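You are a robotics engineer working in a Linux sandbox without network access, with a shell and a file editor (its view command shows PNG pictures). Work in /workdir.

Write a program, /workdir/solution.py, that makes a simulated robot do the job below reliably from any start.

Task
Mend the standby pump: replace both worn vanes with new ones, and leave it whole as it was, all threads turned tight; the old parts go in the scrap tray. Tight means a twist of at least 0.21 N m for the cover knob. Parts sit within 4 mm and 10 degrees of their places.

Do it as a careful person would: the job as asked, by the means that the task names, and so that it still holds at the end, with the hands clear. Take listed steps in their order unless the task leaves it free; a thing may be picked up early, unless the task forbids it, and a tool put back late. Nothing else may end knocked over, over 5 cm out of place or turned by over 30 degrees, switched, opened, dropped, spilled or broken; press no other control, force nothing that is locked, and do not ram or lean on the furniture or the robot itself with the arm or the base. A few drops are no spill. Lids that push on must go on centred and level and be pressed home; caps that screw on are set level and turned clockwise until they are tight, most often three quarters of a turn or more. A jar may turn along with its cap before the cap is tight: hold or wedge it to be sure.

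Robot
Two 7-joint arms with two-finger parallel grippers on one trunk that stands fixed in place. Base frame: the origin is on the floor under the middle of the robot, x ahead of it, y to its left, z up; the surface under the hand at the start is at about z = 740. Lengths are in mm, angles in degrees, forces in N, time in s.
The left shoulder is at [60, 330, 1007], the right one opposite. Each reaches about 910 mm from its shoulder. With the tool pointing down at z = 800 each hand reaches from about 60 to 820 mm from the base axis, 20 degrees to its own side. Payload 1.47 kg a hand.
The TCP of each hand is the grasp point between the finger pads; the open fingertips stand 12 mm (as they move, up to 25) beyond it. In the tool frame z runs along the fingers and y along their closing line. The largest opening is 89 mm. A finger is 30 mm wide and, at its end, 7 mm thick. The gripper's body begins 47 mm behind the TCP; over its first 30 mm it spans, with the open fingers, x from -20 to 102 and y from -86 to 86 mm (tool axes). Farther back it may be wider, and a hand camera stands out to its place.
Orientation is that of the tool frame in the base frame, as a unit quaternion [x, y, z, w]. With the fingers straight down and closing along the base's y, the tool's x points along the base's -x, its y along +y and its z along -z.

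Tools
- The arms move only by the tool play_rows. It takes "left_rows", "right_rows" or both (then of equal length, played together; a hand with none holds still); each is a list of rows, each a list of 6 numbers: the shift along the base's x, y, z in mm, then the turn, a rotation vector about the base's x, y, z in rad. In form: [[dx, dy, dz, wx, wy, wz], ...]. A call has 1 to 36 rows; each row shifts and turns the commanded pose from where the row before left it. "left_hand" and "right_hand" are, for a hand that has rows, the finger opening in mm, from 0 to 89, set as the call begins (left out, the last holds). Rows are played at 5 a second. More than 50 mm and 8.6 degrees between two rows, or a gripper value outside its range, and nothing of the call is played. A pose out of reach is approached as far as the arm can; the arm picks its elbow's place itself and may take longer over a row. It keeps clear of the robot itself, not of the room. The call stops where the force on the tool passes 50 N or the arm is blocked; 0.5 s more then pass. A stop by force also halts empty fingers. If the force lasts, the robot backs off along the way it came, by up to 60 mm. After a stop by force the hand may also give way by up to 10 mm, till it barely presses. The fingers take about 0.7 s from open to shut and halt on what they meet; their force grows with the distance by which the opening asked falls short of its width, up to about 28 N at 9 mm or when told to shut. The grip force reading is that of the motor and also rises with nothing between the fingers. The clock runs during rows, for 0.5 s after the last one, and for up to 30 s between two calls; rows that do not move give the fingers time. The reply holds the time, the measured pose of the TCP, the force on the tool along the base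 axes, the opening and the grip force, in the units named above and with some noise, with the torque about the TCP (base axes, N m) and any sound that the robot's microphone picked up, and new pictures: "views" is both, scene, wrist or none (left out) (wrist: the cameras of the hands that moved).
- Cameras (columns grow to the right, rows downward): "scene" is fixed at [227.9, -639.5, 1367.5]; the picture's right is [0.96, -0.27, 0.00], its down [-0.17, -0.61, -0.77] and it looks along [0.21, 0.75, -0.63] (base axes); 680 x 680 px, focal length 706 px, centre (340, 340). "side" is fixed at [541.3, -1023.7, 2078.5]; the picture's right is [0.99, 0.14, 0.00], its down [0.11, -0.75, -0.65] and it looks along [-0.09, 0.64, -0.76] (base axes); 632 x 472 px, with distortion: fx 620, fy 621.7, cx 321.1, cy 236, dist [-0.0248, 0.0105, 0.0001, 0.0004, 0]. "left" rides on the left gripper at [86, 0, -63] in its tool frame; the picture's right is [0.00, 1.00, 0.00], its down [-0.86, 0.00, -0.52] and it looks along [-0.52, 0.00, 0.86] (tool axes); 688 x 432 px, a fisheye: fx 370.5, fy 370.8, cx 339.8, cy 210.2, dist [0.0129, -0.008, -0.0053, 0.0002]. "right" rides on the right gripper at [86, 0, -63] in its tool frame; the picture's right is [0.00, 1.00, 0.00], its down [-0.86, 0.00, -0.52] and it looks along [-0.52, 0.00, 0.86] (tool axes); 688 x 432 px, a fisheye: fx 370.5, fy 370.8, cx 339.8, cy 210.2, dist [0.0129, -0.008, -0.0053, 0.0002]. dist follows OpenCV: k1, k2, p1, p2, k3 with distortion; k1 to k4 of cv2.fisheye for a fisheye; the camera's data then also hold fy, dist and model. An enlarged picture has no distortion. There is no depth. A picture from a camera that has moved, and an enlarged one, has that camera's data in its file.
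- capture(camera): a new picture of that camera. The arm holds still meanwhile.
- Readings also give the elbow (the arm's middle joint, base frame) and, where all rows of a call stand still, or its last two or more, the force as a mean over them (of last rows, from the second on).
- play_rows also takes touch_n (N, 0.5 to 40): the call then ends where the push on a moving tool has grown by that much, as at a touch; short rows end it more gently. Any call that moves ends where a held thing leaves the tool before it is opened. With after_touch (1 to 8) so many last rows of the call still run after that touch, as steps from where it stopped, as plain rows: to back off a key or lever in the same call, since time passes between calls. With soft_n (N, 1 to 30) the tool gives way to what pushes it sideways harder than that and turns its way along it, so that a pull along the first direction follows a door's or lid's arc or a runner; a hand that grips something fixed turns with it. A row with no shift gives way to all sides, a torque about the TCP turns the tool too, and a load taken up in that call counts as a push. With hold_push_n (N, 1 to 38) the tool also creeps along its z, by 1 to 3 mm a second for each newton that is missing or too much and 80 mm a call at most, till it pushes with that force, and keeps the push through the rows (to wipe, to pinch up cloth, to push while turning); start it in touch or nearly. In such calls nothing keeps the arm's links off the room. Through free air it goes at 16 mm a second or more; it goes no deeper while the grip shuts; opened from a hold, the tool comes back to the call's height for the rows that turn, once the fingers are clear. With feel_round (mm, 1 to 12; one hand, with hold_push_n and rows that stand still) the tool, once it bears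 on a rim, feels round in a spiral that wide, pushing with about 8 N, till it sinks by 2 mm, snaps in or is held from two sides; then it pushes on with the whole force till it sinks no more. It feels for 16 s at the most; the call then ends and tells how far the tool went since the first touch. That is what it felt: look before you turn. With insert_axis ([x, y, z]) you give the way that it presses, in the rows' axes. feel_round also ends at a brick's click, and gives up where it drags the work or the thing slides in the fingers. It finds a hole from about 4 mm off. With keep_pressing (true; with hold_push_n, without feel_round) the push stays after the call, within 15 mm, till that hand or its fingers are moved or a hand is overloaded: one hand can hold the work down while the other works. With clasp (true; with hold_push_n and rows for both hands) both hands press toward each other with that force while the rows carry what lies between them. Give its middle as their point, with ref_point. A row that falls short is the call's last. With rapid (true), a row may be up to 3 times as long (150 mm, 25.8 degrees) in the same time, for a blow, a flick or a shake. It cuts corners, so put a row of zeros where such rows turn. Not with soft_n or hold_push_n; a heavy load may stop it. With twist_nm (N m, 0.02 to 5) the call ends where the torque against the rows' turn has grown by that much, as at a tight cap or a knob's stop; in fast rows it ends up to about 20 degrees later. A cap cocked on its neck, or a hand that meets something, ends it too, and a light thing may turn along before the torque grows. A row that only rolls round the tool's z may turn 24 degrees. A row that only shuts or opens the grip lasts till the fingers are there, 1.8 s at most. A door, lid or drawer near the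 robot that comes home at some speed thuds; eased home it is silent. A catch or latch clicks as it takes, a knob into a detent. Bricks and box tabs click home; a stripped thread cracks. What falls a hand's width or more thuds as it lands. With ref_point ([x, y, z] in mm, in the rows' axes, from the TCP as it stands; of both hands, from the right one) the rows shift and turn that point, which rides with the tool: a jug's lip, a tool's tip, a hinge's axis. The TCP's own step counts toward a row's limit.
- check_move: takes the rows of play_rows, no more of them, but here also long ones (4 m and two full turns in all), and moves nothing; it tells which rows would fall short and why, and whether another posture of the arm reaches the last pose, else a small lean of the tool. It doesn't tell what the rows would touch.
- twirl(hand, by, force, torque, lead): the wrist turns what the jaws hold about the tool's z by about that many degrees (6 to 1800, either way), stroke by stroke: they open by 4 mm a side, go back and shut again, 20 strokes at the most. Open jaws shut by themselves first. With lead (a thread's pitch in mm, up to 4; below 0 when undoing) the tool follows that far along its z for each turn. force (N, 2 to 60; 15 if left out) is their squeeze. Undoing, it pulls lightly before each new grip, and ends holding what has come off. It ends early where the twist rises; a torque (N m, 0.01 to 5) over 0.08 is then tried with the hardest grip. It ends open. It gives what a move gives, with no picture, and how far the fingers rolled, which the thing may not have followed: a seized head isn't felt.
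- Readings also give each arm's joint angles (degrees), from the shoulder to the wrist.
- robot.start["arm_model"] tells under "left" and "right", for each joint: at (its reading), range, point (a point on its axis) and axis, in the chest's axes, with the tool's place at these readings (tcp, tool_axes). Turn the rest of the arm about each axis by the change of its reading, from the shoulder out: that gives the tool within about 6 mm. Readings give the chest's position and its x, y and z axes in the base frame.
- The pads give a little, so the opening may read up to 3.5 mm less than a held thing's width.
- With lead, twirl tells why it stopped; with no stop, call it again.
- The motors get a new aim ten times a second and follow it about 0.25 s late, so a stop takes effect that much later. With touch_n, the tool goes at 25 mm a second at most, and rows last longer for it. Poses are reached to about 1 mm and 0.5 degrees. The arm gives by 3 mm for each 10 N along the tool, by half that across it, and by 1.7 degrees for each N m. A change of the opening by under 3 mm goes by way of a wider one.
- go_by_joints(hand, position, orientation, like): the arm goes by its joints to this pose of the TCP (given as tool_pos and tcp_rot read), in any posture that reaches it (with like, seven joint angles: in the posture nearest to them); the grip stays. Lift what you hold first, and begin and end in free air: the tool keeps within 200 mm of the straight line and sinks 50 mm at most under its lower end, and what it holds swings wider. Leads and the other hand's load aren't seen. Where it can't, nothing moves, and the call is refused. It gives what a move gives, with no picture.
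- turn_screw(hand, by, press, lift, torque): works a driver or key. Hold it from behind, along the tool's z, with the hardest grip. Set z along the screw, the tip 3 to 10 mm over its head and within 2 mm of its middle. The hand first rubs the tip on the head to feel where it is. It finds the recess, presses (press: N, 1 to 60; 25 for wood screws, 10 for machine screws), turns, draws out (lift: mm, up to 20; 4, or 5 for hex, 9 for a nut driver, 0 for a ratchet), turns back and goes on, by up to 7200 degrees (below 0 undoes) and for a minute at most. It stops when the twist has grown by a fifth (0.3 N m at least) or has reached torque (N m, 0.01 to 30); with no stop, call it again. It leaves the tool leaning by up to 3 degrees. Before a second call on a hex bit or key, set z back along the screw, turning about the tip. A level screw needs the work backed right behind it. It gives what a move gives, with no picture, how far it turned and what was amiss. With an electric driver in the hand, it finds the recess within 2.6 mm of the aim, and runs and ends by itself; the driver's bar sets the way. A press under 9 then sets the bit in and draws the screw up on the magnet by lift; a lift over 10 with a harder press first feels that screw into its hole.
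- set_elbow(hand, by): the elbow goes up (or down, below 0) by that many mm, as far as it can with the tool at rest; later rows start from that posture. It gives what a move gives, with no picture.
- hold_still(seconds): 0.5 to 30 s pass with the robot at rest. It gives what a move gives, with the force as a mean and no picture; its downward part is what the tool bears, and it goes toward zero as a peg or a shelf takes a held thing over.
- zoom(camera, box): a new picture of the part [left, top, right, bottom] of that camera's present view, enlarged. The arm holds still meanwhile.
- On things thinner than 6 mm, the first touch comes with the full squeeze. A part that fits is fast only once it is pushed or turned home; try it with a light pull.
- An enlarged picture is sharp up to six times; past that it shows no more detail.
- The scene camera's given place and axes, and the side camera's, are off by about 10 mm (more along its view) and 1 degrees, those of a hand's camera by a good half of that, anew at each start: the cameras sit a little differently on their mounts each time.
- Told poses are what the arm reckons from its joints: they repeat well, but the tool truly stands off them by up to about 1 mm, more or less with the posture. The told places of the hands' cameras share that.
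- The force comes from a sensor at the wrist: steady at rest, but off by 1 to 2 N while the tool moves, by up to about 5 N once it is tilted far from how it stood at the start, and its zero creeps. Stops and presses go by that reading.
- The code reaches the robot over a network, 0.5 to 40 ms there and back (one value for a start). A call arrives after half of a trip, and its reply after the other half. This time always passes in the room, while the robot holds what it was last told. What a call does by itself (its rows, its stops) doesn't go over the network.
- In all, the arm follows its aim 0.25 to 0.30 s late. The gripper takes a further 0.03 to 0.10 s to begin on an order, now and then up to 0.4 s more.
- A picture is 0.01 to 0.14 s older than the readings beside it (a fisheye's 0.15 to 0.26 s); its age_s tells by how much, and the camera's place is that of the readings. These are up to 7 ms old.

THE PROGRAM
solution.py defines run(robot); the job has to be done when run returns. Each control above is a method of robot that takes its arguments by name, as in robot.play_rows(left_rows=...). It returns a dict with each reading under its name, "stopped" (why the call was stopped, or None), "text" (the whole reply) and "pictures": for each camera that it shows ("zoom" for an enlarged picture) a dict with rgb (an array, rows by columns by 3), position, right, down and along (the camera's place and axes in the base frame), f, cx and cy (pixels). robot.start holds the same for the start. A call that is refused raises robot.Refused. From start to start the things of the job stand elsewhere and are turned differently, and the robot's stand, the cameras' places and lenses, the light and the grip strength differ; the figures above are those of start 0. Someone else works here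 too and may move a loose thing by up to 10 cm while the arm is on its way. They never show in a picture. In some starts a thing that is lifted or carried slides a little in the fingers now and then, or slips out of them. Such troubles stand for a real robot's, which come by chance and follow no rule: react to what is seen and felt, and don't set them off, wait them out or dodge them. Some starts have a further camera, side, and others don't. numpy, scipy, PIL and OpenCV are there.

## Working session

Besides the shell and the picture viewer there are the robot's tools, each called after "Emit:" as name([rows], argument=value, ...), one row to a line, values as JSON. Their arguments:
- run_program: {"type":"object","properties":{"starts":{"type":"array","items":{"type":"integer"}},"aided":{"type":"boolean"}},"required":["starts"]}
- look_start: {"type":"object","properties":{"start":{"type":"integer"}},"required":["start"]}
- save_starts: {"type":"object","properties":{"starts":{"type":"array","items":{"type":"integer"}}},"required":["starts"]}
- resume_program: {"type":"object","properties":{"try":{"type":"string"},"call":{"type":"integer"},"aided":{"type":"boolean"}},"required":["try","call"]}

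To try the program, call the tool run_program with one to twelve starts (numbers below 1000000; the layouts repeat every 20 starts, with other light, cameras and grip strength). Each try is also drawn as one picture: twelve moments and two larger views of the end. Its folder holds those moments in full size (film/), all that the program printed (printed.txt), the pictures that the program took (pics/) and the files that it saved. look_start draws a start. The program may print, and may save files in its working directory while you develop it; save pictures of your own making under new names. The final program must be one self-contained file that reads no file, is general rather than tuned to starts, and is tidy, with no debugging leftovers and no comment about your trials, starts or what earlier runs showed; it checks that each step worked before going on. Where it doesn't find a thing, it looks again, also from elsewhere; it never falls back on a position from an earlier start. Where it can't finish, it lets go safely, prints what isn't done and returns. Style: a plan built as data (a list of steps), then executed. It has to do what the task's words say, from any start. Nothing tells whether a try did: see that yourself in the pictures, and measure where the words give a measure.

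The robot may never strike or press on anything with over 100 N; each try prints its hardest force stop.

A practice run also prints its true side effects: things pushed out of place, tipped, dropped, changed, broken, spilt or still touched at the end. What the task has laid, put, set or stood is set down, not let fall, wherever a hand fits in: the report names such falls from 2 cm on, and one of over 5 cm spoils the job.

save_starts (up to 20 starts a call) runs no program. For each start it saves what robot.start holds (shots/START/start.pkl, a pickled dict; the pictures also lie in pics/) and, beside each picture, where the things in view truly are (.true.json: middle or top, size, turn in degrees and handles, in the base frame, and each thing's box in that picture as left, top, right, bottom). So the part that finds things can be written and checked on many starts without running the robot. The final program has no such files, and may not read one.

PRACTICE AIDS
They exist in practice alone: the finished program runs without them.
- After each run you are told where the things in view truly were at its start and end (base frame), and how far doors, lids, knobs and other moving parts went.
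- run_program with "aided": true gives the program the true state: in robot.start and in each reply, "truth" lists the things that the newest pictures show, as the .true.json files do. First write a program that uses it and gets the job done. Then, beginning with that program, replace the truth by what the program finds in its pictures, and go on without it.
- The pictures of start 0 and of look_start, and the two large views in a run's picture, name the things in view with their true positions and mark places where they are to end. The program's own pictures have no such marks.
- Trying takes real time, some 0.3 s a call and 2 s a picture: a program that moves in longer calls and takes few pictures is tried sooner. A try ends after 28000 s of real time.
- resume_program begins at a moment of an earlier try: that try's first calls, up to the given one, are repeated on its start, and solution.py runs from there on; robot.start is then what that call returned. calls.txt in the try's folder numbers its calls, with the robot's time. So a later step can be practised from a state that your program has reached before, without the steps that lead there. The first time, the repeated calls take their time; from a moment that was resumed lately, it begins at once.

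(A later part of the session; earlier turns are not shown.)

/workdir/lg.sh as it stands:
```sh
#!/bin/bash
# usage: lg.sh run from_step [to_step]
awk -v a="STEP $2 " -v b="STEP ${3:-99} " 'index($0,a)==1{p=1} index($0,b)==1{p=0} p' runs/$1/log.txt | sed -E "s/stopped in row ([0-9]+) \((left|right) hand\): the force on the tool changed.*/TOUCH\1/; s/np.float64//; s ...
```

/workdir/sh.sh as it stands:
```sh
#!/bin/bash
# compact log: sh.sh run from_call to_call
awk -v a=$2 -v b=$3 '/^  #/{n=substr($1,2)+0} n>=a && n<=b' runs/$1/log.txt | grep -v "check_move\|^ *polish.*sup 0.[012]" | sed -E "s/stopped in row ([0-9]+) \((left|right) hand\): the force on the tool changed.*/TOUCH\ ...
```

```bash
cd /workdir; grep -n "J\[" runs/028_start211/log.txt | awk -F'J\\[' '{split($2,a,"]"); n=split(a[1],j," "); if (j[6]<0) print $0}' | head -2 | cut -c1-120; ./sh.sh 028_start211 720 803 | grep -v "^ #[0-9]* [0-9] \|polish" | head -40;  ./sh.sh 028_start211 578 588;  F=1 ./sh.sh 028_start205 384 391;  F=1 ./sh.sh 028_start207 549 556
```

```text
684:  #761 t1774.2 20 l [363.7 187.2 785.4  51.6 -24.2 -30.9] F[ 0.3 -0.8  0.1] op40.0 J[-49 -52  85 166 -70 -20 -11] {'
710:  #784 t1803.4 13 l [282.9 129.6 828.8  90.3  -0.5   0.8] F[ 0.1 -0.9 -0.4] op46.4 J[  67    9  -28  132 -173  -39  
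 #721 21 l [420 110 856 180 0 -0] op28 J[23 0 8 136 0 43 31] {'touch_n': 4} TOUCH19
 refit [168]  sup 0.70 at [420.5 110.4 821.5] tilt 0.1 yaw 0.5 | err [0.5 0.4 0.5] true tilt 0 yaw -90.0
STEP 16 screw the left knob tight call 724 real 3098s
 plan_move left knob 24x24 -> left w32 o47 c0 pick [312 162 792 124 -0 0] place [420 192 861 134 -0 0]
 #727 12 l [311 163 828 124 0 -0] op46 J[31 -18 3 161 2 37 -23] {op: 47} 
 refit [169]  sup 0.77 at [311.7 163.1 762.2] tilt 0.1 yaw -85.5 | err [-0.3 1.1 0.2] true tilt 0 yaw 173.0
 #730 12 l [312 163 792 124 0 -0] op46 J[30 -11 3 163 1 28 -23] {'touch_n': 3} 
 #733 15 l [364 177 823 129 -0 -0] op31 J[26 -10 0 154 0 36 -24] {'touch_n': 12} 
 DELIBERATE DROP left knob at [363 177 793] tilt 0 yaw -80 | err [-0 0 0] true tilt 0 yaw 178.0
TROUBLE the left knob slipped out of the left hand (real 3129s)
 #737 17 l [346 165 891 35 -0 -8] op0 J[39 -24 -6 154 -13 47 -102] 
 #740 17 l [381 166 890 149 -0 -8] op0 J[24 -9 3 138 0 58 -3] 
 #743 17 l [365 198 891 265 -0 -8] op0 J[12 -22 7 153 14 49 94] 
 #749 17 l [402 178 897 150 0 -8] op0 J[22 -7 2 135 0 60 -6] 
 #752 18 l [372 185 875 35 -0 -8] op0 J[33 -19 -5 154 -13 43 -107] 
 plan_move left knob 24x24 -> NONE
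 #754 18 l [279 470 1117 35 0 -0] op0 J[22 -51 -29 125 -23 102 -147] 
 plan_move left knob 24x24 -> NONE
 plan_move left knob 59x312 -> left w32 o40 c291 pick [364 186 786 53 -24 -31] place [273 149 778 120 -0 51]
 #758 20 l [342 180 814 53 -24 -31] op40 J[-17 -30 57 171 -64 8 -22] {op: 40} 
 refit [175]  sup 0.78 at [379.2 189.7 765.4] tilt 84.8 yaw -51.2 | err [-1.8 -0.3 0.4] true tilt 84 yaw 141.0
 #761 20 l [363 187 785 51 -24 -30] op40 J[-49 -52 85 166 -70 -20 -11] {'touch_n': 3} TOUCH18
 #763 13 l [363 187 840 51 -24 -30] op32 J[-9 -29 43 170 -63 10 -33] {'touch_n': 12} 
 #764 35 l [274 147 805 119 -0 51] op32 J[71 -69 -126 175 -146 15 25] {'touch_n': 12} 
 refit [176]  sup 0.52 at [284.9 131.1 788.] tilt 0.7 yaw -30.0 | err [-0.1 2.1 0.] true tilt 0 yaw -122.0
 refit [177]  sup 0.51 at [285.3 129.8 787.5] tilt 0.8 yaw -30.4 | err [0.3 0.8 -0.5] true tilt 0 yaw -122.0
 refit [178]  sup 0.29 at [288.5 125.5 786.] tilt 0.4 yaw -29.4 | err [3.5 -3.5 -2.] true tilt 0 yaw -122.0
 #767 16 l [274 147 779 119 -0 52] op32 J[74 -74 -135 172 -154 17 24] {'touch_n': 3} TOUCH11
 refit [179]  sup 0.88 at [283.9 129.7 762.2] tilt 0.9 yaw -29.8 | err [-0.1 1.7 0.2] true tilt 0 yaw -122.0
 REFUSED go_by_joints it found no way there; nothing moved
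 plan_move left knob 24x24 -> left w32 o47 c0 pick [283 130 792 90 -0 0] place [420 192 861 89 -0 0]
 REFUSED go_by_joints it found no way there; nothing moved
 #782 14 l [259 172 805 119 -0 52] op46 J[66 -59 -129 175 -150 4 24] {op: 47} 
 refit [180]  sup 0.87 at [283.9 129.5 762.3] tilt 1.1 yaw -29.8 | err [-0.1 1.5 0.3] true tilt 0 yaw -122.0
 #784 13 l [282 129 828 90 -0 0] op46 J[67 9 -28 132 -173 -39 124] 
 #785 12 l [283 129 792 90 -0 0] op46 J[64 14 -26 134 -168 -34 119] {'touch_n': 3} 
 #788 36 l [368 170 889 89 0 0] op31 J[55 12 -32 117 -171 -53 108] {'touch_n': 12} 
 #789 14 l [419 193 892 89 0 0] op31 J[47 20 -33 108 -167 -56 98] {'touch_n': 12} 
 refit [181]  sup 0.67 at [419.5 192.3 862.] tilt 0.5 yaw -29.8 | err [0.5 1.3 0.] true tilt 1 yaw -122.0
 refit [182]  sup 0.66 at [419.5 193.1 861.5] tilt 0.8 yaw -29.8 | err [0.5 2.1 -0.5] true tilt 1 yaw -122.0
 #578 4 l [417 335 814 14 0 0] op16 {op: 17} 
 #579 4 l [417 336 814 14 0 0] op6 {op: 0} 
 #580 4 l [417 336 814 14 0 0] op6 {op: 0} 
 #583 24 r [452 159 1004 -254 -0 -24] op46 J[41 20 4 90 23 59 109] 
 #585 24 r [279 -471 1074 -254 0 -0] op46 J[15 -52 -28 134 -22 94 69] 
 fit_edges sup 0.00 at [419.9 105.5 773.2] yaw 45.61 moved [0. 0. 0.] mount [-0.3 -3.3 -2.9]
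 fit_edges sup 0.80 at [418.8 106. 773.2] yaw 45.61 moved [-1.1 0.5 0.] mount [9.4 -1.4 3.6]
 refit [132] NEW_VANE sup 0.36 at [410.3 333.3 783.3] tilt 0.7 yaw 14.6 | err [2.3 -2.7 7.3] true tilt 8 yaw 14.0
 refit [133] NEW_VANE sup 0.35 at [410.3 333.5 783.] tilt 0.7 yaw 14.6 | err [2.3 -2.5 7.] true tilt 8 yaw 14.0
 refit [134] NEW_VANE sup 0.34 at [410.2 334. 782.5] tilt 0.6 yaw 14.6 | err [2.2 -2. 6.5] true tilt 8 yaw 14.0
 #586 36 l [398 219 814 100 0 -2] op5 J[64 -6 -46 150 -11 36 -53] stopped in row 26 (left hand): the force on the tool passed its limit at 56 N (the r
 #587 31 l [397 219 814 101 0 -1] op5 J[63 -6 -45 150 -10 36 -52] {'touch_n': 4} TOUCH3
 #588 4 l [398 218 814 101 0 -1] op20 {op: 20} 
 #386 20 r [495 9 1003 -240 -0 -25] F[-0 0 0] op25 J[-9 19 44 97 13 69 88] 
 #388 20 r [280 -469 1065 -240 -0 -0] F[-0 0 0] op25 J[-33 -43 0 137 0 86 27] 
 fit_edges sup 0.86 at [418.6 5.4 773.4] yaw 44.36 moved [-1.8 1.1 -0.] mount [-2.5 -2. -13.3]
 fit_edges sup 0.65 at [420.9 3.3 773.4] yaw 44.36 moved [0.6 -1. -0.] mount [-1.3 -4. -2.]
 refit [65] NEW_VANE sup 0.29 at [406.2 169.5 787.2] tilt 2.4 yaw 48.5 | err [-0.8 -3.5 11.2] true tilt 3 yaw 49.0
 refit [66] NEW_VANE sup 0.50 at [407.3 170.5 781.1] tilt 2.3 yaw 48.5 | err [0.3 -2.5 5.1] true tilt 3 yaw 49.0
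 refit [67] NEW_VANE sup 0.54 at [407.6 171.2 780.6] tilt 0.9 yaw 48.5 | err [0.6 -1.8 4.6] true tilt 3 yaw 49.0
 #389 27 l [393 73 815 123 -0 -2] F[-2 4 3] op5 J[53 7 -14 136 1 39 -19] stopped in row 23 (left hand): the force on the tool passed its limit at 54 N
 #390 17 l [392 72 815 123 -0 -2] F[-2 2 1] op5 J[53 7 -14 136 1 39 -19] {'touch_n': 4} TOUCH2
 #391 4 l [393 72 816 124 -0 -2] F[0 -1 2] op20 {op: 20} 
 #551 19 r [493 -28 1004 -240 0 -25] F[1 0 -0] op58 J[14 11 11 100 24 73 78] 
 #553 19 r [280 -470 1080 -240 0 -0] F[1 0 -1] op58 J[-6 -45 -17 133 -12 91 42] 
 fit_edges sup 0.66 at [418.5 -44.6 773.6] yaw 45.45 moved [-1.3 0.2 -0.] mount [-3.1 5.7 -10.4]
 fit_edges sup 0.64 at [420.6 -45.9 773.6] yaw 45.45 moved [0.8 -1.2 0.] mount [3.2 4.1 5.7]
 refit [95] NEW_VANE sup 0.26 at [405.5 131.2 784.8] tilt 6.8 yaw 44.4 | err [-1.5 -2.8 8.8] true tilt 5 yaw 44.0
 refit [96] NEW_VANE sup 0.24 at [402.1 128.7 783.5] tilt 1.5 yaw 44.3 | err [-4.9 -5.3 7.5] true tilt 5 yaw 44.0
 refit [97] NEW_VANE sup 0.27 at [402.1 129. 783.2] tilt 1.0 yaw 44.3 | err [-4.9 -5. 7.2] true tilt 5 yaw 44.0
 #554 28 l [386 22 810 131 -0 3] F[-2 2 2] op5 J[44 9 -1 135 -1 32 -4] stopped in row 26 (left hand): the force on the tool passed its limit at 64 N (
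 #555 15 l [386 22 810 132 -0 3] F[-1 1 0] op5 J[44 9 -1 136 -1 32 -4] {'touch_n': 4} TOUCH3
 #556 4 l [384 22 810 132 -0 3] F[-2 0 0] op20 {op: 20} 
```

```bash
cd /workdir; grep -n "STEP\|DELIB" runs/028_start213/log.txt | cut -c1-150; W=170 ./lg.sh 028_start213 7 | grep -E "plan_move.*pick|refit|TROUB|DELIB" | head -24; echo; W=170 ./lg.sh 028_start212 7 | grep -E "plan_move|refit|TROUB|DELIB|polish.*sup 0.[5-9]|blocked" | head -14; echo;  W=170 ./lg.sh 028_start203 5 | head -12
```

```text
1:STEP 0 find the pump and calibrate the hand cameras on it  call 0 real 0s
24:STEP 1 find the scrap tray  call 34 real 114s
34:STEP 2 find the vane holder  call 44 real 168s
43:STEP 3 find the new vanes  call 56 real 208s
54:STEP 4 unscrew the left knob  call 76 real 252s
72:STEP 5 set the left knob aside  call 93 real 517s
75:   DELIBERATE DROP left knob at [382.8 123.4 815.8] tilt 0.3 yaw -90.2 | err [-0.2 -0.6  0.8] true tilt 0 yaw 179.0
159:STEP 6 unscrew the right knob  call 189 real 811s
177:STEP 7 set the right knob aside  call 206 real 1156s
180:   DELIBERATE DROP right knob at [ 419.8 -101.4  862.2] tilt 0.1 yaw -98.3 | err [ 0.8 -0.4  0.2] true tilt 0 yaw 167.0
 plan_move right knob 24x12 -> right w32 o47 c0 pick [420.6 -71.8 892.1 9.9 0 -0.2] place [418.2 -135.8 792. -30. 0. 0]
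 DELIBERATE DROP right knob at [419.8 -101.4 862.2] tilt 0.1 yaw -98.3 | err [0.8 -0.4 0.2] true tilt 0 yaw 167.0
TROUBLE the right knob slipped out of the right hand (real 1166s)
 plan_move right knob 816x312 -> left w32 o47 c148 pick [420.3 -188.7 768.7 190.9 0.1 44.] place [442.1 -187.1 772.2 14.8 0 -38.7]
 refit [30] KNOB_KIND sup 0.82 at [431.2 -187.5 763.4] tilt 179.7 yaw -34.2 | err [-2.8 -1.5 1.4] true tilt 180 yaw 174.0
 refit [31] KNOB_KIND sup 0.59 at [445.3 -185.3 784.2] tilt 96.5 yaw 111.2 | err [-1.7 -0.3 1.2] true tilt 97 yaw -53.0
 refit [32] KNOB_KIND sup 0.57 at [447.1 -184.9 783.4] tilt 99.1 yaw 114.3 | err [0.1 0.1 0.4] true tilt 97 yaw -53.0
 refit [33] KNOB_KIND sup 0.38 at [450.3 -184.1 780.4] tilt 95.8 yaw 110.7 | err [3.3 0.9 -2.6] true tilt 97 yaw -53.0
 refit [34] KNOB_KIND sup 0.57 at [444.1 -185.2 757.8] tilt 96.8 yaw 111.4 | err [0.1 -0.2 2.8] true tilt 84 yaw -102.0
 plan_move right knob 328x312 -> left w32 o47 c119 pick [454. -182.6 768.9 194.7 0.1 0] place [454.1 -182.6 769.2 194.8 0 -0.4]
 refit [35] KNOB_KIND sup 0.52 at [442.3 -186.5 757.8] tilt 96.7 yaw 110.5 | err [-1.7 -1.5 2.8] true tilt 84 yaw -102.0
 refit [36] KNOB_KIND sup 0.51 at [444.6 -185.9 786.2] tilt 96.1 yaw 110.8 | err [-1.4 -0.9 2.2] true tilt 84 yaw -102.0
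 refit [37] KNOB_KIND sup 0.68 at [441.9 -186.8 782.1] tilt 90.1 yaw 105.1 | err [-4.1 -1.8 -1.9] true tilt 84 yaw -102.0
 refit [38] KNOB_KIND sup 0.36 at [444. -186. 779.7] tilt 95.6 yaw 111.1 | err [-2. -1. -4.3] true tilt 84 yaw -102.0
 refit [39] KNOB_KIND sup 0.56 at [445.9 -185.2 757.8] tilt 96.7 yaw 111.6 | err [-1.1 -1.2 2.8] true tilt 84 yaw -101.0
 plan_move right knob 329x312 -> left w32 o47 c120 pick [463.5 -180.6 768.9 194.9 -0.2 0] place [463.6 -180.6 769.1 194.8 0. -0.4]
 refit [40] KNOB_KIND sup 0.53 at [445.3 -185.1 757.8] tilt 96.7 yaw 111.1 | err [-1.7 -1.1 2.8] true tilt 84 yaw -101.0
 refit [41] KNOB_KIND sup 0.50 at [446.4 -185.6 785.5] tilt 93.4 yaw 108.2 | err [-1.6 -1.6 2.5] true tilt 84 yaw -102.0
 refit [42] KNOB_KIND sup 0.48 at [445. -185.7 784.1] tilt 97.4 yaw 112.0 | err [-3. -1.7 1.1] true tilt 84 yaw -102.0
 refit [43] KNOB_KIND sup 0.27 at [445.9 -185.4 779.3] tilt 94.7 yaw 109.5 | err [-2.1 -1.4 -3.7] true tilt 84 yaw -102.0
 refit [44] KNOB_KIND sup 0.54 at [446.1 -185.9 758.3] tilt 97.1 yaw 111.7 | err [0.1 -0.9 3.3] true tilt 84 yaw -102.0
 plan_move right knob 335x312 -> left w32 o47 c119 pick [456. -183.3 769.3 194.6 0. 0] place [456. -183.2 769.1 194.8 0 0]
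 refit [45] KNOB_KIND sup 0.51 at [445.3 -185.8 758.3] tilt 97.1 yaw 111.4 | err [-0.7 -0.8 3.3] true tilt 84 yaw -102.0
 refit [46] KNOB_KIND sup 0.45 at [446.3 -186.4 786.] tilt 96.7 yaw 111.6 | err [-0.7 -0.4 3.] true tilt 84 yaw -103.0

 plan_move right knob 24x12 -> right w32 o47 c0 pick [470.2 28.4 891.8 40.2 0.1 0] place [541.4 -35.6 792. -300. 0. 0]
 DELIBERATE DROP right knob at [490.5 10.7 862.5] tilt 0.1 yaw -145.4 | err [-0.5 -0.3 0.5] true tilt 1 yaw 124.0
TROUBLE the right knob slipped out of the right hand (real 863s)
 polish [24] KNOB_KIND sup 0.75 at [649.6 -102.7 754.9] tilt 84.4 yaw 26.8 | err [0.6 1.3 -0.1] true tilt 84 yaw -147.0
 polish [25] KNOB_KIND sup 0.79 at [647.6 -103. 756.6] tilt 84.9 yaw 26.2 | err [-1.4 1. 1.6] true tilt 84 yaw -147.0
 plan_move right knob 24x12 -> NONE
 plan_move right knob 24x12 -> NONE
 plan_move right knob 103x312 -> left w32 o47 c303 pick [633.8 -82.6 773.6 109.6 -14.4 43.2] place [622.5 -110.7 787.8 30.2 0. -40.8]
 refit [26] KNOB_KIND sup 0.79 at [647. -102.9 756.5] tilt 84.9 yaw -155.0 | err [-2. 1.1 1.5] true tilt 84 yaw -147.0
 #137 t594.1 20 l [636.9 -89.1 779.4 109. -14.9 43.6] F[1. -0.7 -0.6] op47.3 J[9 53 33 102 16 -13 -68] {'touch_n': 3} stopped in row 19 (left hand): the arm was blocked (
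 DELIBERATE DROP right knob at [647.9 -102.7 836.7] tilt 85.1 yaw -155.0 | err [-3.1 0.3 1.7] true tilt 84 yaw -147.0
TROUBLE the right knob slipped out of the left hand (real 986s)
 polish [28] KNOB_KIND sup 0.72 at [682.2 -186.5 755.6] tilt 82.9 yaw -177.3 | err [-0.8 0.5 1.6] true tilt 83 yaw -158.0
 polish [29] KNOB_KIND sup 0.78 at [681.3 -186.3 756.1] tilt 83.7 yaw -177.1 | err [-1.7 0.7 2.1] true tilt 83 yaw -158.0

STEP 5 set the left knob aside call 87 real 539s
 plan_move left knob 24x12 -> left w32 o47 c0 pick [419.7 92.3 891.6 300. -0.2 0.] place [345. 155. 792. 300. 0. 0]
 #89 t329.1 6 l [396.8 111. 891.7 300. -0.2 0.] F[0.3 0.1 -0.4] op31.7 {'touch_n': 12} 
 DELIBERATE DROP left knob at [396.7 111. 861.7] tilt 0.2 yaw -90.2 | err [-1.3 0 -1.3] true tilt 0 yaw 179.0
 #90 t330.5 4 l [393.1 114.1 886.5 300. -0.1 0.1] F[0. 0.2 0.] op43.9 {'left_hand': 44} heard: thud, thud
 #91 t332.3 4 l [393.1 114.1 886.5 300. -0.1 0.1] F[0.2 0. 0.1] op0.0 {'left_hand': 0} heard: thud, thud, thud
TROUBLE the left knob slipped out of the left hand (real 551s)
 #93 t334.9 8 l [395.6 136.6 891.3 265.3 -0.2 -8.1] F[0.2 0.2 -0.1] op0.0 
 #96 t338.9 17 l [412.6 101.6 891.1 150. 0.1 -8.] F[0.3 0.2 -0.1] op0.0 J[28 2 5 126 0 60 3] 
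 #99 t343.0 17 l [374.6 101.8 891.3 35.1 -0.2 -8.1] F[0.4 0. 0.] op0.0 J[34 -11 6 143 -9 46 -99] 
 polish [13] KNOB_KIND sup 0.03 at [392.8 116. 856.2] tilt 0.0 yaw -90.2 | err [-27.2 188. 32.2] true tilt 0 yaw -90.0
 polish [14] KNOB_KIND sup 0.03 at [420. 93.9 824.] tilt 0.0 yaw -0.3 | err [0. 165.9 0] true tilt 0 yaw -90.0
```

```bash
cd /workdir; for r in 200 219; do W=170 ./lg.sh 028_start$r 8 | grep -E "plan_move.*pick|refit|TROUB|DELIB|polish.*sup 0.[5-9]|DRAG|left_hand': 0" | head -24; echo; done
```

```text
 plan_move cover 2x6 -> left w28 o43 c0 pick [419.8 10. 856. 0.1 0 0] place [544.3 250.3 806. 0.1 0 0]
 refit [35] COVER_KIND sup 0.73 at [419.8 10.3 821.8] tilt 0.7 yaw 0.0 | err [-0.2 0.3 0.8] true tilt 0 yaw -90.0
 #217 t736.1 4 l [419.5 11.1 856.7 0.1 -0.5 -0.9] F[-0.9 1. 3.8] op28.0 {'left_hand': 0} 
 DELIBERATE DROP cover at [451.6 71.2 872.1] tilt 0.9 yaw -0.1 | err [-0.4 -0.8 1.1] true tilt 0 yaw -90.0
 #221 t745.8 4 l [456.1 81.2 907.3 0. -0.5 -1.] F[-0.1 -0.1 -0.1] op0.0 {'left_hand': 0} 
TROUBLE the cover slipped out of the left hand (real 1271s)
 plan_move cover 542x6 -> left w28 o43 c198 pick [577.1 190.2 823.8 31.4 -17.1 0] place [566.3 235.7 803.1 0.1 0 -31.4]
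 refit [47] COVER_KIND sup 0.42 at [569.6 177.2 796.] tilt 35.5 yaw 56.2 | err [8.6 14.2 24.] true tilt 145 yaw -50.0
TROUBLE the cover is not where it was (real 1375s)
 polish [52] COVER_KIND sup 0.51 at [570.1 176. 796.5] tilt 35.1 yaw 32.2 | err [9.1 13. 24.5] true tilt 145 yaw -50.0
 polish [53] COVER_KIND sup 0.51 at [570.1 176. 796.5] tilt 35.0 yaw -147.8 | err [9.1 13. 24.5] true tilt 145 yaw -50.0
 plan_move cover 551x4 -> left w28 o43 c245 pick [578.6 191.8 823.6 12.1 -26.8 0] place [569.3 237.3 803.4 300.1 0 -23.5]
 refit [54] COVER_KIND sup 0.46 at [569.4 177.4 796.7] tilt 35.3 yaw 30.1 | err [8.4 14.4 24.7] true tilt 145 yaw -50.0
 #275 t860.3 4 l [579.4 192.6 824.2 9.9 -26.8 0.2] F[0. 0.4 -0.3] op0.0 {'left_hand': 0} 
TROUBLE the fingers missed the cover (real 1475s)
 DRAG cover at [570.2 176. 796.8] tilt 34.0 yaw 32.4 | err [9.2 13. 24.8] true tilt 145 yaw -50.0
 #302 t922.2 24 l [569.8 175.4 884. 90.1 0 -0.2] F[0. 0.4 0.2] op0.0 J[3 18 16 109 -6 54 -69] {'left_hand': 0} 
 DRAG -> True at [570.2 176. 796.8] tilt 34.0 yaw 32.4 | err [9.2 13. 24.8] true tilt 145 yaw -50.0
 polish [64] COVER_KIND sup 0.51 at [570. 176.1 796.1] tilt 35.0 yaw 32.7 | err [9. 13.1 24.1] true tilt 145 yaw -50.0
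 plan_move cover 551x6 -> left w28 o43 c235 pick [577.2 191.1 823.8 27.2 -20. 0] place [567.3 235.3 803.2 15.1 0 -29.3]
 refit [67] COVER_KIND sup 0.41 at [569.4 177.1 796.] tilt 35.4 yaw 30.5 | err [8.4 14.1 24.] true tilt 145 yaw -50.0
TROUBLE the cover is not where it was (real 1663s)
 polish [71] COVER_KIND sup 0.52 at [570. 176.2 796.4] tilt 34.7 yaw 32.7 | err [9. 13.2 24.4] true tilt 145 yaw -50.0
 polish [73] COVER_KIND sup 0.52 at [570. 176.2 796.4] tilt 34.7 yaw -147.3 | err [9. 13.2 24.4] true tilt 145 yaw -50.0

 plan_move cover 2x6 -> left w28 o43 c0 pick [419.7 -89.4 856. -0.5 0. 0] place [546.6 149.6 806. -0.5 0. 0]
 refit [47] COVER_KIND sup 0.71 at [419.7 -89.2 821.5] tilt 0.4 yaw -0.3 | err [-0.3 0.8 0.5] true tilt 0 yaw -90.0
 #193 t701.5 4 l [419. -89.6 856.3 -0.2 0. -0.3] F[-0.2 -0.7 0.7] op28.1 {'left_hand': 0} 
 DELIBERATE DROP cover at [457. -18.5 870.5] tilt 0.4 yaw -0.3 | err [-1. 0.5 0.5] true tilt 0 yaw -90.0
 #197 t711.9 4 l [460.9 -10.4 906.2 -0.2 0.1 -0.5] F[-0.2 -0.4 0.5] op0.0 {'left_hand': 0} 
TROUBLE the cover slipped out of the left hand (real 1205s)
 polish [66] COVER_KIND sup 0.50 at [482.6 75.3 796.5] tilt 34.4 yaw 115.9 | err [-9.4 14.3 24.5] true tilt 145 yaw -151.0
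 polish [67] COVER_KIND sup 0.50 at [482.6 75.3 796.5] tilt 34.4 yaw -64.1 | err [-9.4 14.3 24.5] true tilt 145 yaw -151.0
 plan_move cover 2x6 -> left w28 o43 c0 pick [471.6 91.7 825.4 110. -8.2 33.4] place [546.6 149.6 806. 29.5 0 0]
 refit [68] COVER_KIND sup 0.51 at [481.6 75.8 796.6] tilt 34.6 yaw -72.7 | err [-10.4 14.8 24.6] true tilt 145 yaw -151.0
 #252 t813.4 4 l [470.1 92. 825.3 110.2 -8.8 33.6] F[0.6 -0.4 0.1] op0.0 {'left_hand': 0} 
TROUBLE the fingers missed the cover (real 1424s)
 polish [72] COVER_KIND sup 0.50 at [482.5 75.2 796.9] tilt 34.5 yaw -64.2 | err [-9.5 14.2 24.9] true tilt 145 yaw -151.0
 polish [74] COVER_KIND sup 0.50 at [482.5 75.2 796.9] tilt 34.5 yaw -64.2 | err [-9.5 14.2 24.9] true tilt 145 yaw -151.0
 plan_move cover 2x6 -> left w28 o43 c0 pick [471.4 91.6 825.7 117.3 -4.1 34.2] place [546.6 149.6 806. 29.5 0 0]
 refit [75] COVER_KIND sup 0.50 at [482. 75.9 796.9] tilt 34.6 yaw -63.7 | err [-10. 14.9 24.9] true tilt 145 yaw -151.0
 #283 t869.0 4 l [470.4 91.9 825.5 118.2 -4. 34.5] F[0.7 -0.6 -0.1] op0.0 {'left_hand': 0} 
TROUBLE the fingers missed the cover (real 1514s)
 polish [80] COVER_KIND sup 0.50 at [482.6 75.3 796.8] tilt 34.1 yaw -64.2 | err [-9.4 14.3 24.8] true tilt 145 yaw -151.0
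 DRAG cover at [482.6 75.3 796.8] tilt 34.1 yaw -64.3 | err [-9.4 14.3 24.8] true tilt 145 yaw -151.0
 #306 t918.6 21 l [483. 75.2 883.6 149.8 0 0.1] F[-0.1 -0.5 0.4] op0.0 J[28 10 3 119 -1 51 1] {'left_hand': 0} 
 DRAG -> True at [482.6 75.3 796.8] tilt 34.1 yaw -64.3 | err [-9.4 14.3 24.8] true tilt 145 yaw -151.0
 polish [82] COVER_KIND sup 0.50 at [482.5 75.2 796.8] tilt 34.5 yaw -64.2 | err [-9.5 14.2 24.8] true tilt 145 yaw -151.0
 polish [83] COVER_KIND sup 0.50 at [482.6 75.3 796.7] tilt 34.5 yaw -67.3 | err [-9.4 14.3 24.7] true tilt 145 yaw -151.0
```

```bash
cd /workdir; ls; wc -l src/*
```

```text
aided.py
aided_lib.py
cams.py
cfg.py
dev_lib.py
dv.py
e1.py
e2.py
e3.py
e4.py
ed.py
fallback_025.py
lg.sh
log.txt
mk.py
mk.sh
mkdata.py
mkdata_lib.py
mon.txt
pics
runs
sh.sh
shots
show.py
solution.py
src
src_bak1
src_bak2
src_bak3
src_bak4
start0
summ.py
t1.py
t_bare.py
t_cal.py
t_col.py
t_col2.py
t_dims.py
t_drag.py
t_end.py
t_ep.py
t_ep2.py
t_miss.py
t_model.py
t_mot.py
t_ov.py
t_post.py
t_res.py
t_slide.py
t_srch.py
t_stuck.py
t_sup.py
t_tight.py
t_tone.py
util.py
v
x
   10 src/00_head.py
  177 src/10_geometry.py
   58 src/20_model.py
   56 src/25_kinds.py
  351 src/30_vision.py
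  210 src/40_arm.py
  177 src/50_bench.py
  314 src/60_moves.py
  348 src/70_job.py
 1701 total
```

```bash
cd /workdir; cat src/00_head* src/10_geometry* src/20_model* src/25_kinds*
```

```text
import contextlib
import functools
import itertools
from collections import namedtuple

import cv2
import numpy as np
from numpy.linalg import inv, norm
from scipy import ndimage
from scipy.spatial.transform import Rotation
# ---------------------------------------------------------------- geometry (mm and degrees throughout)

UP = np.array([0.0, 0.0, 1.0])


def unit(v):
    return v / np.maximum(norm(v, axis=-1, keepdims=True), 1e-9)


def heading(degrees):
    return np.array([np.cos(np.radians(degrees)), np.sin(np.radians(degrees)), 0.0])


def bearing(v):
    return np.degrees(np.arctan2(v[1], v[0]))


def angle_between(a, b):
    return np.degrees(np.arccos(np.clip(unit(a) @ unit(b), -1, 1)))


def frame(place=(0, 0, 0), turn=(0, 0, 0)):
    """A pose as a 4 x 4 matrix, from a place and a rotation vector."""
    pose = np.eye(4)
    pose[:3, :3] = Rotation.from_rotvec(np.array(turn, float), degrees=True).as_matrix()
    pose[:3, 3] = place
    return pose


def spin(degrees):
    return frame(turn=(0, 0, degrees))


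def place_of(pose):
    return pose[:3, 3].copy()


def turn_of(pose):
    return Rotation.from_matrix(pose[:3, :3]).as_rotvec(degrees=True)


def carry(pose, points):
    return np.asarray(points, float) @ pose[:3, :3].T + pose[:3, 3]


def raised(pose, by):
    return frame(by * UP) @ pose


def swing_onto(a, b):
    """The shortest turn that takes the direction a to the direction b."""
    axis = np.cross(a, b)
    if norm(axis) < 1e-6:
        axis = np.cross(a, (0.6, 0.48, 0.64))
    return frame(turn=unit(axis) * angle_between(a, b))


class Solid:
    """A convex body between two rings of corners, with its faces and points along its edges."""

    def __init__(self, low, high):
        self.low, self.high = low, high
        self.corners = np.vstack([low, high])
        self.centre = self.corners.mean(0)
        self.radius = norm(self.corners - self.centre, axis=1).max()
        sides = unit(np.cross(np.roll(low, -1, 0) - low, high - low))
        top = unit(np.cross(low[1] - low[0], low[2] - low[1]))
        self.normals = np.vstack([sides, -top, top])
        self.offsets = np.sum(self.normals * np.vstack([low, low[0], high[0]]), 1)
        caps = np.broadcast_to(top, sides.shape)
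        start, end = np.vstack([low, high, low]), np.vstack([np.roll(low, -1, 0), np.roll(high, -1, 0), high])
        counts = np.ceil(norm(end - start, axis=1) / 2.0).astype(int)
        edge = np.repeat(np.arange(len(counts)), counts)
        along = np.concatenate([(np.arange(n) + 0.5) / n for n in counts])[:, None]
        self.points = start[edge] + along * (end - start)[edge]
        self.tangents = unit(end - start)[edge]
        self.faces = np.stack([np.vstack([sides] * 3), np.vstack([-caps, caps, np.roll(sides, 1, 0)])], 1)[edge]

    def moved(self, pose):
        return Solid(carry(pose, self.low), carry(pose, self.high))

    def span(self, origins, rays, shrink=0.0):
        """Where rays enter and leave the body, in multiples of their length."""
        room = self.offsets - shrink - origins @ self.normals.T
        rate = rays @ self.normals.T
        rate = np.where(np.abs(rate) < 1e-9, 1e-9, rate)
        steps = room / rate
        return np.where(rate < 0, steps, -np.inf).max(-1), np.where(rate > 0, steps, np.inf).min(-1)

    def depth(self, points):
        """How far inside the body points lie."""
        return (self.offsets - points @ self.normals.T).min(-1)

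    def surface(self, spacing):
        """The points of a grid that lie just under the body's faces, and its corners."""
        ticks = [np.linspace(a, b, int((b - a) / spacing) + 2) for a, b in zip(self.corners.min(0), self.corners.max(0))]
        grid = np.stack(np.meshgrid(*ticks), -1).reshape(-1, 3)
        depth = self.depth(grid)
        return np.vstack([grid[(depth > -0.01) & (depth < 0.8 * spacing)], self.corners])


def prism(ring, zs, taper=1.0):
    ring = np.array([[p[0], p[1], 0.0] for p in ring])
    return Solid(ring + zs[0] * UP, ring * taper + zs[1] * UP)


def box(xs, ys, zs):
    (x0, x1), (y0, y1) = sorted(xs), sorted(ys)
    return prism([(x0, y0), (x1, y0), (x1, y1), (x0, y1)], zs)


def arc(radius, start, end, count):
    return [radius * heading(a) for a in np.linspace(start, end, count)]


def drum(radius, zs, taper=1.0, sides=24):
    return prism(arc(radius, 0, 360, sides + 1)[:-1], zs, taper)


def rod(radius, xs, y, z, sides=12):
    return drum(radius, xs, sides=sides).moved(frame((0, y, z), (0, 90, 0)))


def skin(solids, spacing):
    return np.vstack([solid.surface(spacing) for solid in solids])


def first_hit(bodies, origins, rays):
    """How many of their lengths rays go before they meet one of the bodies, each a pair (solids, pose)."""
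    shape = np.broadcast_shapes(origins.shape, rays.shape)
    origins, rays = (np.broadcast_to(v, shape).reshape(-1, 3) for v in (origins, rays))
    ways = unit(rays)
    moments, nearest = np.cross(origins, ways), np.full(len(rays), np.inf)
    for solids, pose in bodies:
        for solid in solids:
            off = ways @ np.cross(carry(pose, solid.centre), np.eye(3)) - moments
            near = np.flatnonzero(np.einsum("ij,ij->i", off, off) < solid.radius ** 2)
            enter, leave = solid.span((origins[near] - place_of(pose)) @ pose[:3, :3], rays[near] @ pose[:3, :3], 0.2)
            nearest[near] = np.minimum(nearest[near], np.where((enter < leave) & (leave > 0), enter, np.inf))
    return nearest.reshape(shape[:-1])


class Terrain:
    """The heights of the bench and of the bodies on it, on a grid of 1 mm round a centre; extent marks the bench's cells."""

    HALF = 480

    def __init__(self, centre, bodies, extent=True):
        self.corner, self.level = np.round(centre[:2]) - self.HALF, centre[2]
        self.heights = np.full((2 * self.HALF,) * 2, centre[2] * extent, np.float32)
        self.layers = {0: self.heights}
        for solids, pose in bodies:
            for solid in solids:
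                rows, columns = self.cells(carry(pose, solid.corners))
                window = np.s_[rows.min():rows.max() + 1, columns.min():columns.max() + 1]
                feet = self.places(window, 0)
                enter, leave = solid.span((feet - place_of(pose)) @ pose[:3, :3], pose[2, :3])
                self.heights[window] = np.maximum(self.heights[window], np.where(enter < leave, leave, 0))

    def cells(self, points):
        index = np.clip(np.round(points[..., :2] - self.corner).astype(int), 0, 2 * self.HALF - 1)
        return index[..., 0], index[..., 1]

    def places(self, window, z):
        rows, columns = np.mgrid[window]
        return np.stack([rows + self.corner[0], columns + self.corner[1], np.full(rows.shape, z)], -1)

    def under(self, points, margin=0):
        """The greatest height within the margin of each point; with a margin below 0, the least."""
        if margin not in self.layers:
            square = np.ones((2 * abs(margin) + 1,) * 2, np.uint8)
            self.layers[margin] = (cv2.dilate if margin > 0 else cv2.erode)(self.heights, square)
        return self.layers[margin][self.cells(points)]

    def gap(self, points, margin=0):
        """How far a body's points could sink before they touch."""
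        return np.min(points[..., 2] - self.under(points, margin), -1)
# ---------------------------------------------------------------- shapes

BENCH_HEIGHT = 740
KNOB = [drum(12, (0, 4)), drum(8.3, (2, 33)), drum(15.8, (30.7, 42)), drum(15.8, (42, 44), 0.875)]
COVER = [drum(53, (0, 33), sides=48), drum(53, (33, 35), 0.965, 48), drum(14, (30, 62)),
         box((-13, 13), (-96, 96), (0, 12))]
VANE = [box((-14.5, 14.5), (-2.5, 2.5), (0, 44))]
ROTOR = [prism([(3.5, 3.5), *arc(26, 7.7, 82.3, 7)], (0, 44)).moved(spin(a)) for a in range(0, 360, 90)]
SLOT_END = [box((-27.5, -15.5), (-3.5, 3.5), (0, 44))]
HOLDER = [box((-25, 25), (-60, 60), (0, 14))]
HOLDER_SHELL = [*(box((-25, 25), ys, (0, 14)) for ys in ((-60, -33.5), (-26.5, 26.5), (33.5, 60))),
                *(box((16 * s, 25 * s), (-60, 60), (0, 14)) for s in (1, -1))]
TRAY = [prism([p + (58 * x, 48 * y, 0) for k, (x, y) in enumerate([(1, 1), (-1, 1), (-1, -1), (1, -1)])
               for p in arc(6.5, 90 * k, 90 * k + 90, 3)], (0, 25))]
TRAY_ROOM, TRAY_FLOOR = box((-63, 63), (-53, 53), (-2, 24)), 4
TRAY_SHELL = [box((-65, 65), (-55, 55), (0, TRAY_FLOOR)),
              *(box((60 * s, 65 * s), (-55, 55), (0, 25)) for s in (1, -1)),
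              *(box((-65, 65), (50 * s, 55 * s), (0, 25)) for s in (1, -1))]

# The pump's frame lies on the bench under the middle of its bore, with x toward the motor.
STUD_SPAN, STUD_TOP, RIM, EAR_TOP, BORE_FLOOR, BORE_RADIUS = 164, 89, 50, 62, 33, 44
STUD_PLACES = [(0, STUD_SPAN / 2, 0), (0, -STUD_SPAN / 2, 0)]
ROTOR_PLACE = np.array([0, -5, BORE_FLOOR])
PLATE = [box((-72, 202), (-107, 107), (0, 10))]
STUDS = [drum(4, (RIM, STUD_TOP), sides=12).moved(frame(place)) for place in STUD_PLACES]
PUMP = [*PLATE, *STUDS, drum(53, (8, BORE_FLOOR)),
        *(prism([*arc(53, a, a + 30, 4), *arc(BORE_RADIUS + 1, a + 30, a, 2)], (BORE_FLOOR, RIM)) for a in range(0, 360, 30)),
        *(box((-13, 13), (48 * s, 96 * s), (8, RIM)) for s in (1, -1)),
        box((48, 90), (-30, 30), (8, 38)), rod(40, (90, 190), 0, 50, 16), *(rod(7, (-68, -45), y, 26) for y in (24, -24))]
KEEP_OUT = [box((225, 470), (-470, 470), (0, 260))]

HOLDER_SLOTS = [(0, -30, 0), (0, 30, 0)]
THREAD_PITCH, THREAD_LENGTH = 1.25, 7.5


def fingertip(opening):
    """How far the fingertips stand beyond the TCP."""
    return np.interp(opening, (0, 15, 30, 40, 60, 89), (24.4, 25.1, 24.9, 24.0, 21.1, 12.1))


@functools.lru_cache(None)
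def fingers(opening):
    half, tip = opening / 2, fingertip(opening)
    pieces = [(15, 0, 7, -42, 0), (9, 0, 14, -50, -9), (12, -3, 22, -62, -42), (9, -half, min(54, 92 - half), -100, -58)]
    return [box((-x, x), (s * (half + inner), s * (half + outer)), (tip + back, tip + front))
            for s in (1, -1) for x, inner, outer, back, front in pieces]


@functools.lru_cache(None)
def skin_of_fingers(opening):
    return skin(fingers(opening), 4)


@functools.lru_cache(None)
def hand_points(opening):
    body = [box((-28, 28), (-56, 56), (-85, -48)), box((-60, 42), (-56, 56), (-200, -85)),
            box((60, 115), (-20, 20), (-110, -58)), box((-70, 70), (-70, 70), (-290, -200))]
    return np.vstack([skin_of_fingers(opening), skin(body[:3], 8), skin(body[3:], 20)])
# ---------------------------------------------------------------- kinds of things

# Ranges of log(red / green), log(blue / green) and log(green), each less that of the bench top.
Colour = namedtuple("Colour", "low high fade")
BENCH = Colour((-0.05, -0.07, -0.8), (0.05, 0.07, 0.7), (0.04, 0.05, 0.2))
RED = Colour((0.9, -0.35, -3), (3, 0.2, 1), (0.45, 0.12, 1))
VIOLET = Colour((0.13, -0.06, -0.7), (0.2, 0.03, 0.8), (0.05, 0.04, 0.3))
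BLACK = Colour((0.1, -0.3, -4), (0.33, -0.06, -0.9), (0.1, 0.1, 0.5))
BROWN = Colour((0.46, -0.7, -1.4), (0.72, -0.36, 0.4), (0.1, 0.15, 0.4))
WOOD = Colour((0.34, -0.6, -0.9), (0.46, -0.44, 0.5), (0.1, 0.15, 0.4))
YELLOW = Colour((0.2, -4, -0.9), (0.5, -0.8, 1.2), (0.15, 0.22, 0.4))

DOWN = frame(turn=(0, 180, 0))
Grip = namedtuple("Grip", "pose width cost")


class Kind:
    """A shape and its colour.

    twins are the turns that leave its look unchanged. stances are the directions that point up when
    it rests, each with the cost of leaving it so. grips are the tool's poses in its frame for working
    with it; failing those, its handle may be pinched along one of the closings."""

    def __init__(self, solids, colour, twins=(spin(0), spin(180)), stances=((UP, 0),), grips=(), handle=None,
                 closings=(), shell=None):
        self.solids, self.shell, self.colour, self.twins = solids, shell or solids, colour, twins
        self.stances, self.grips, self.handle, self.closings = stances, grips, handle, closings
        self.tumbles = bool(grips)
        self.skin = skin(solids, 4)
        self.middle = (self.skin.min(0) + self.skin.max(0)) / 2
        self.size = 2 * norm(self.skin - self.middle, axis=1).max()

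    def resting(self, up, place, yaw):
        """Its pose with the given direction up, its middle over the place and its lowest point level with it."""
        pose = spin(yaw) @ swing_onto(up, UP) @ frame(-self.middle)
        return frame(place - carry(pose, self.skin)[:, 2].min() * UP) @ pose


def vane_kind(colour):
    twins = [flip @ spin(a) for flip in (frame(), frame((0, 0, 44), (180, 0, 0))) for a in (0, 180)]
    grips = [Grip(twin @ frame((offset, 0, 49), (0, 0, yaw)) @ DOWN, 5, 2 * yaw + 30 * (offset - 12))
             for twin in twins for offset in (12, 19) for yaw in (0, 180)]
    stances = [(s * np.eye(3)[axis], cost) for axis, cost in ((2, 0), (1, 900), (0, 1200)) for s in (1, -1)]
    return Kind(VANE, colour, twins, stances, grips, VANE[0], list(np.eye(3)))


ROUND = [heading(a) for a in range(0, 360, 15)]
KNOB_GRIP = 52
KNOB_KIND = Kind(KNOB, RED, [spin(a) for a in range(0, 360, 15)],
                 [(UP, 0), *((unit(d - 0.125 * UP), 900) for d in ROUND), (-UP, 3000)],
                 [Grip(frame(KNOB_GRIP * UP, a * UP) @ DOWN, 31.6, 0) for a in range(0, 360, 15)], KNOB[2], ROUND[:12])
COVER_KIND = Kind(COVER, VIOLET, grips=[Grip(frame(66 * UP, a * UP) @ DOWN, 28, 0) for a in (0, 180)],
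                  handle=drum(14, (38, 62)), closings=ROUND[:12])
NEW_VANE, WORN_VANE = vane_kind(BLACK), vane_kind(BROWN)
HOLDER_KIND, TRAY_KIND = Kind(HOLDER, WOOD, shell=HOLDER_SHELL), Kind(TRAY, YELLOW, shell=TRAY_SHELL)
ROTOR_KIND, FULL_ROTOR, SLOT_END_KIND = (Kind(solids, None) for solids in (ROTOR, [drum(BORE_RADIUS, (0, 44))], SLOT_END))
```

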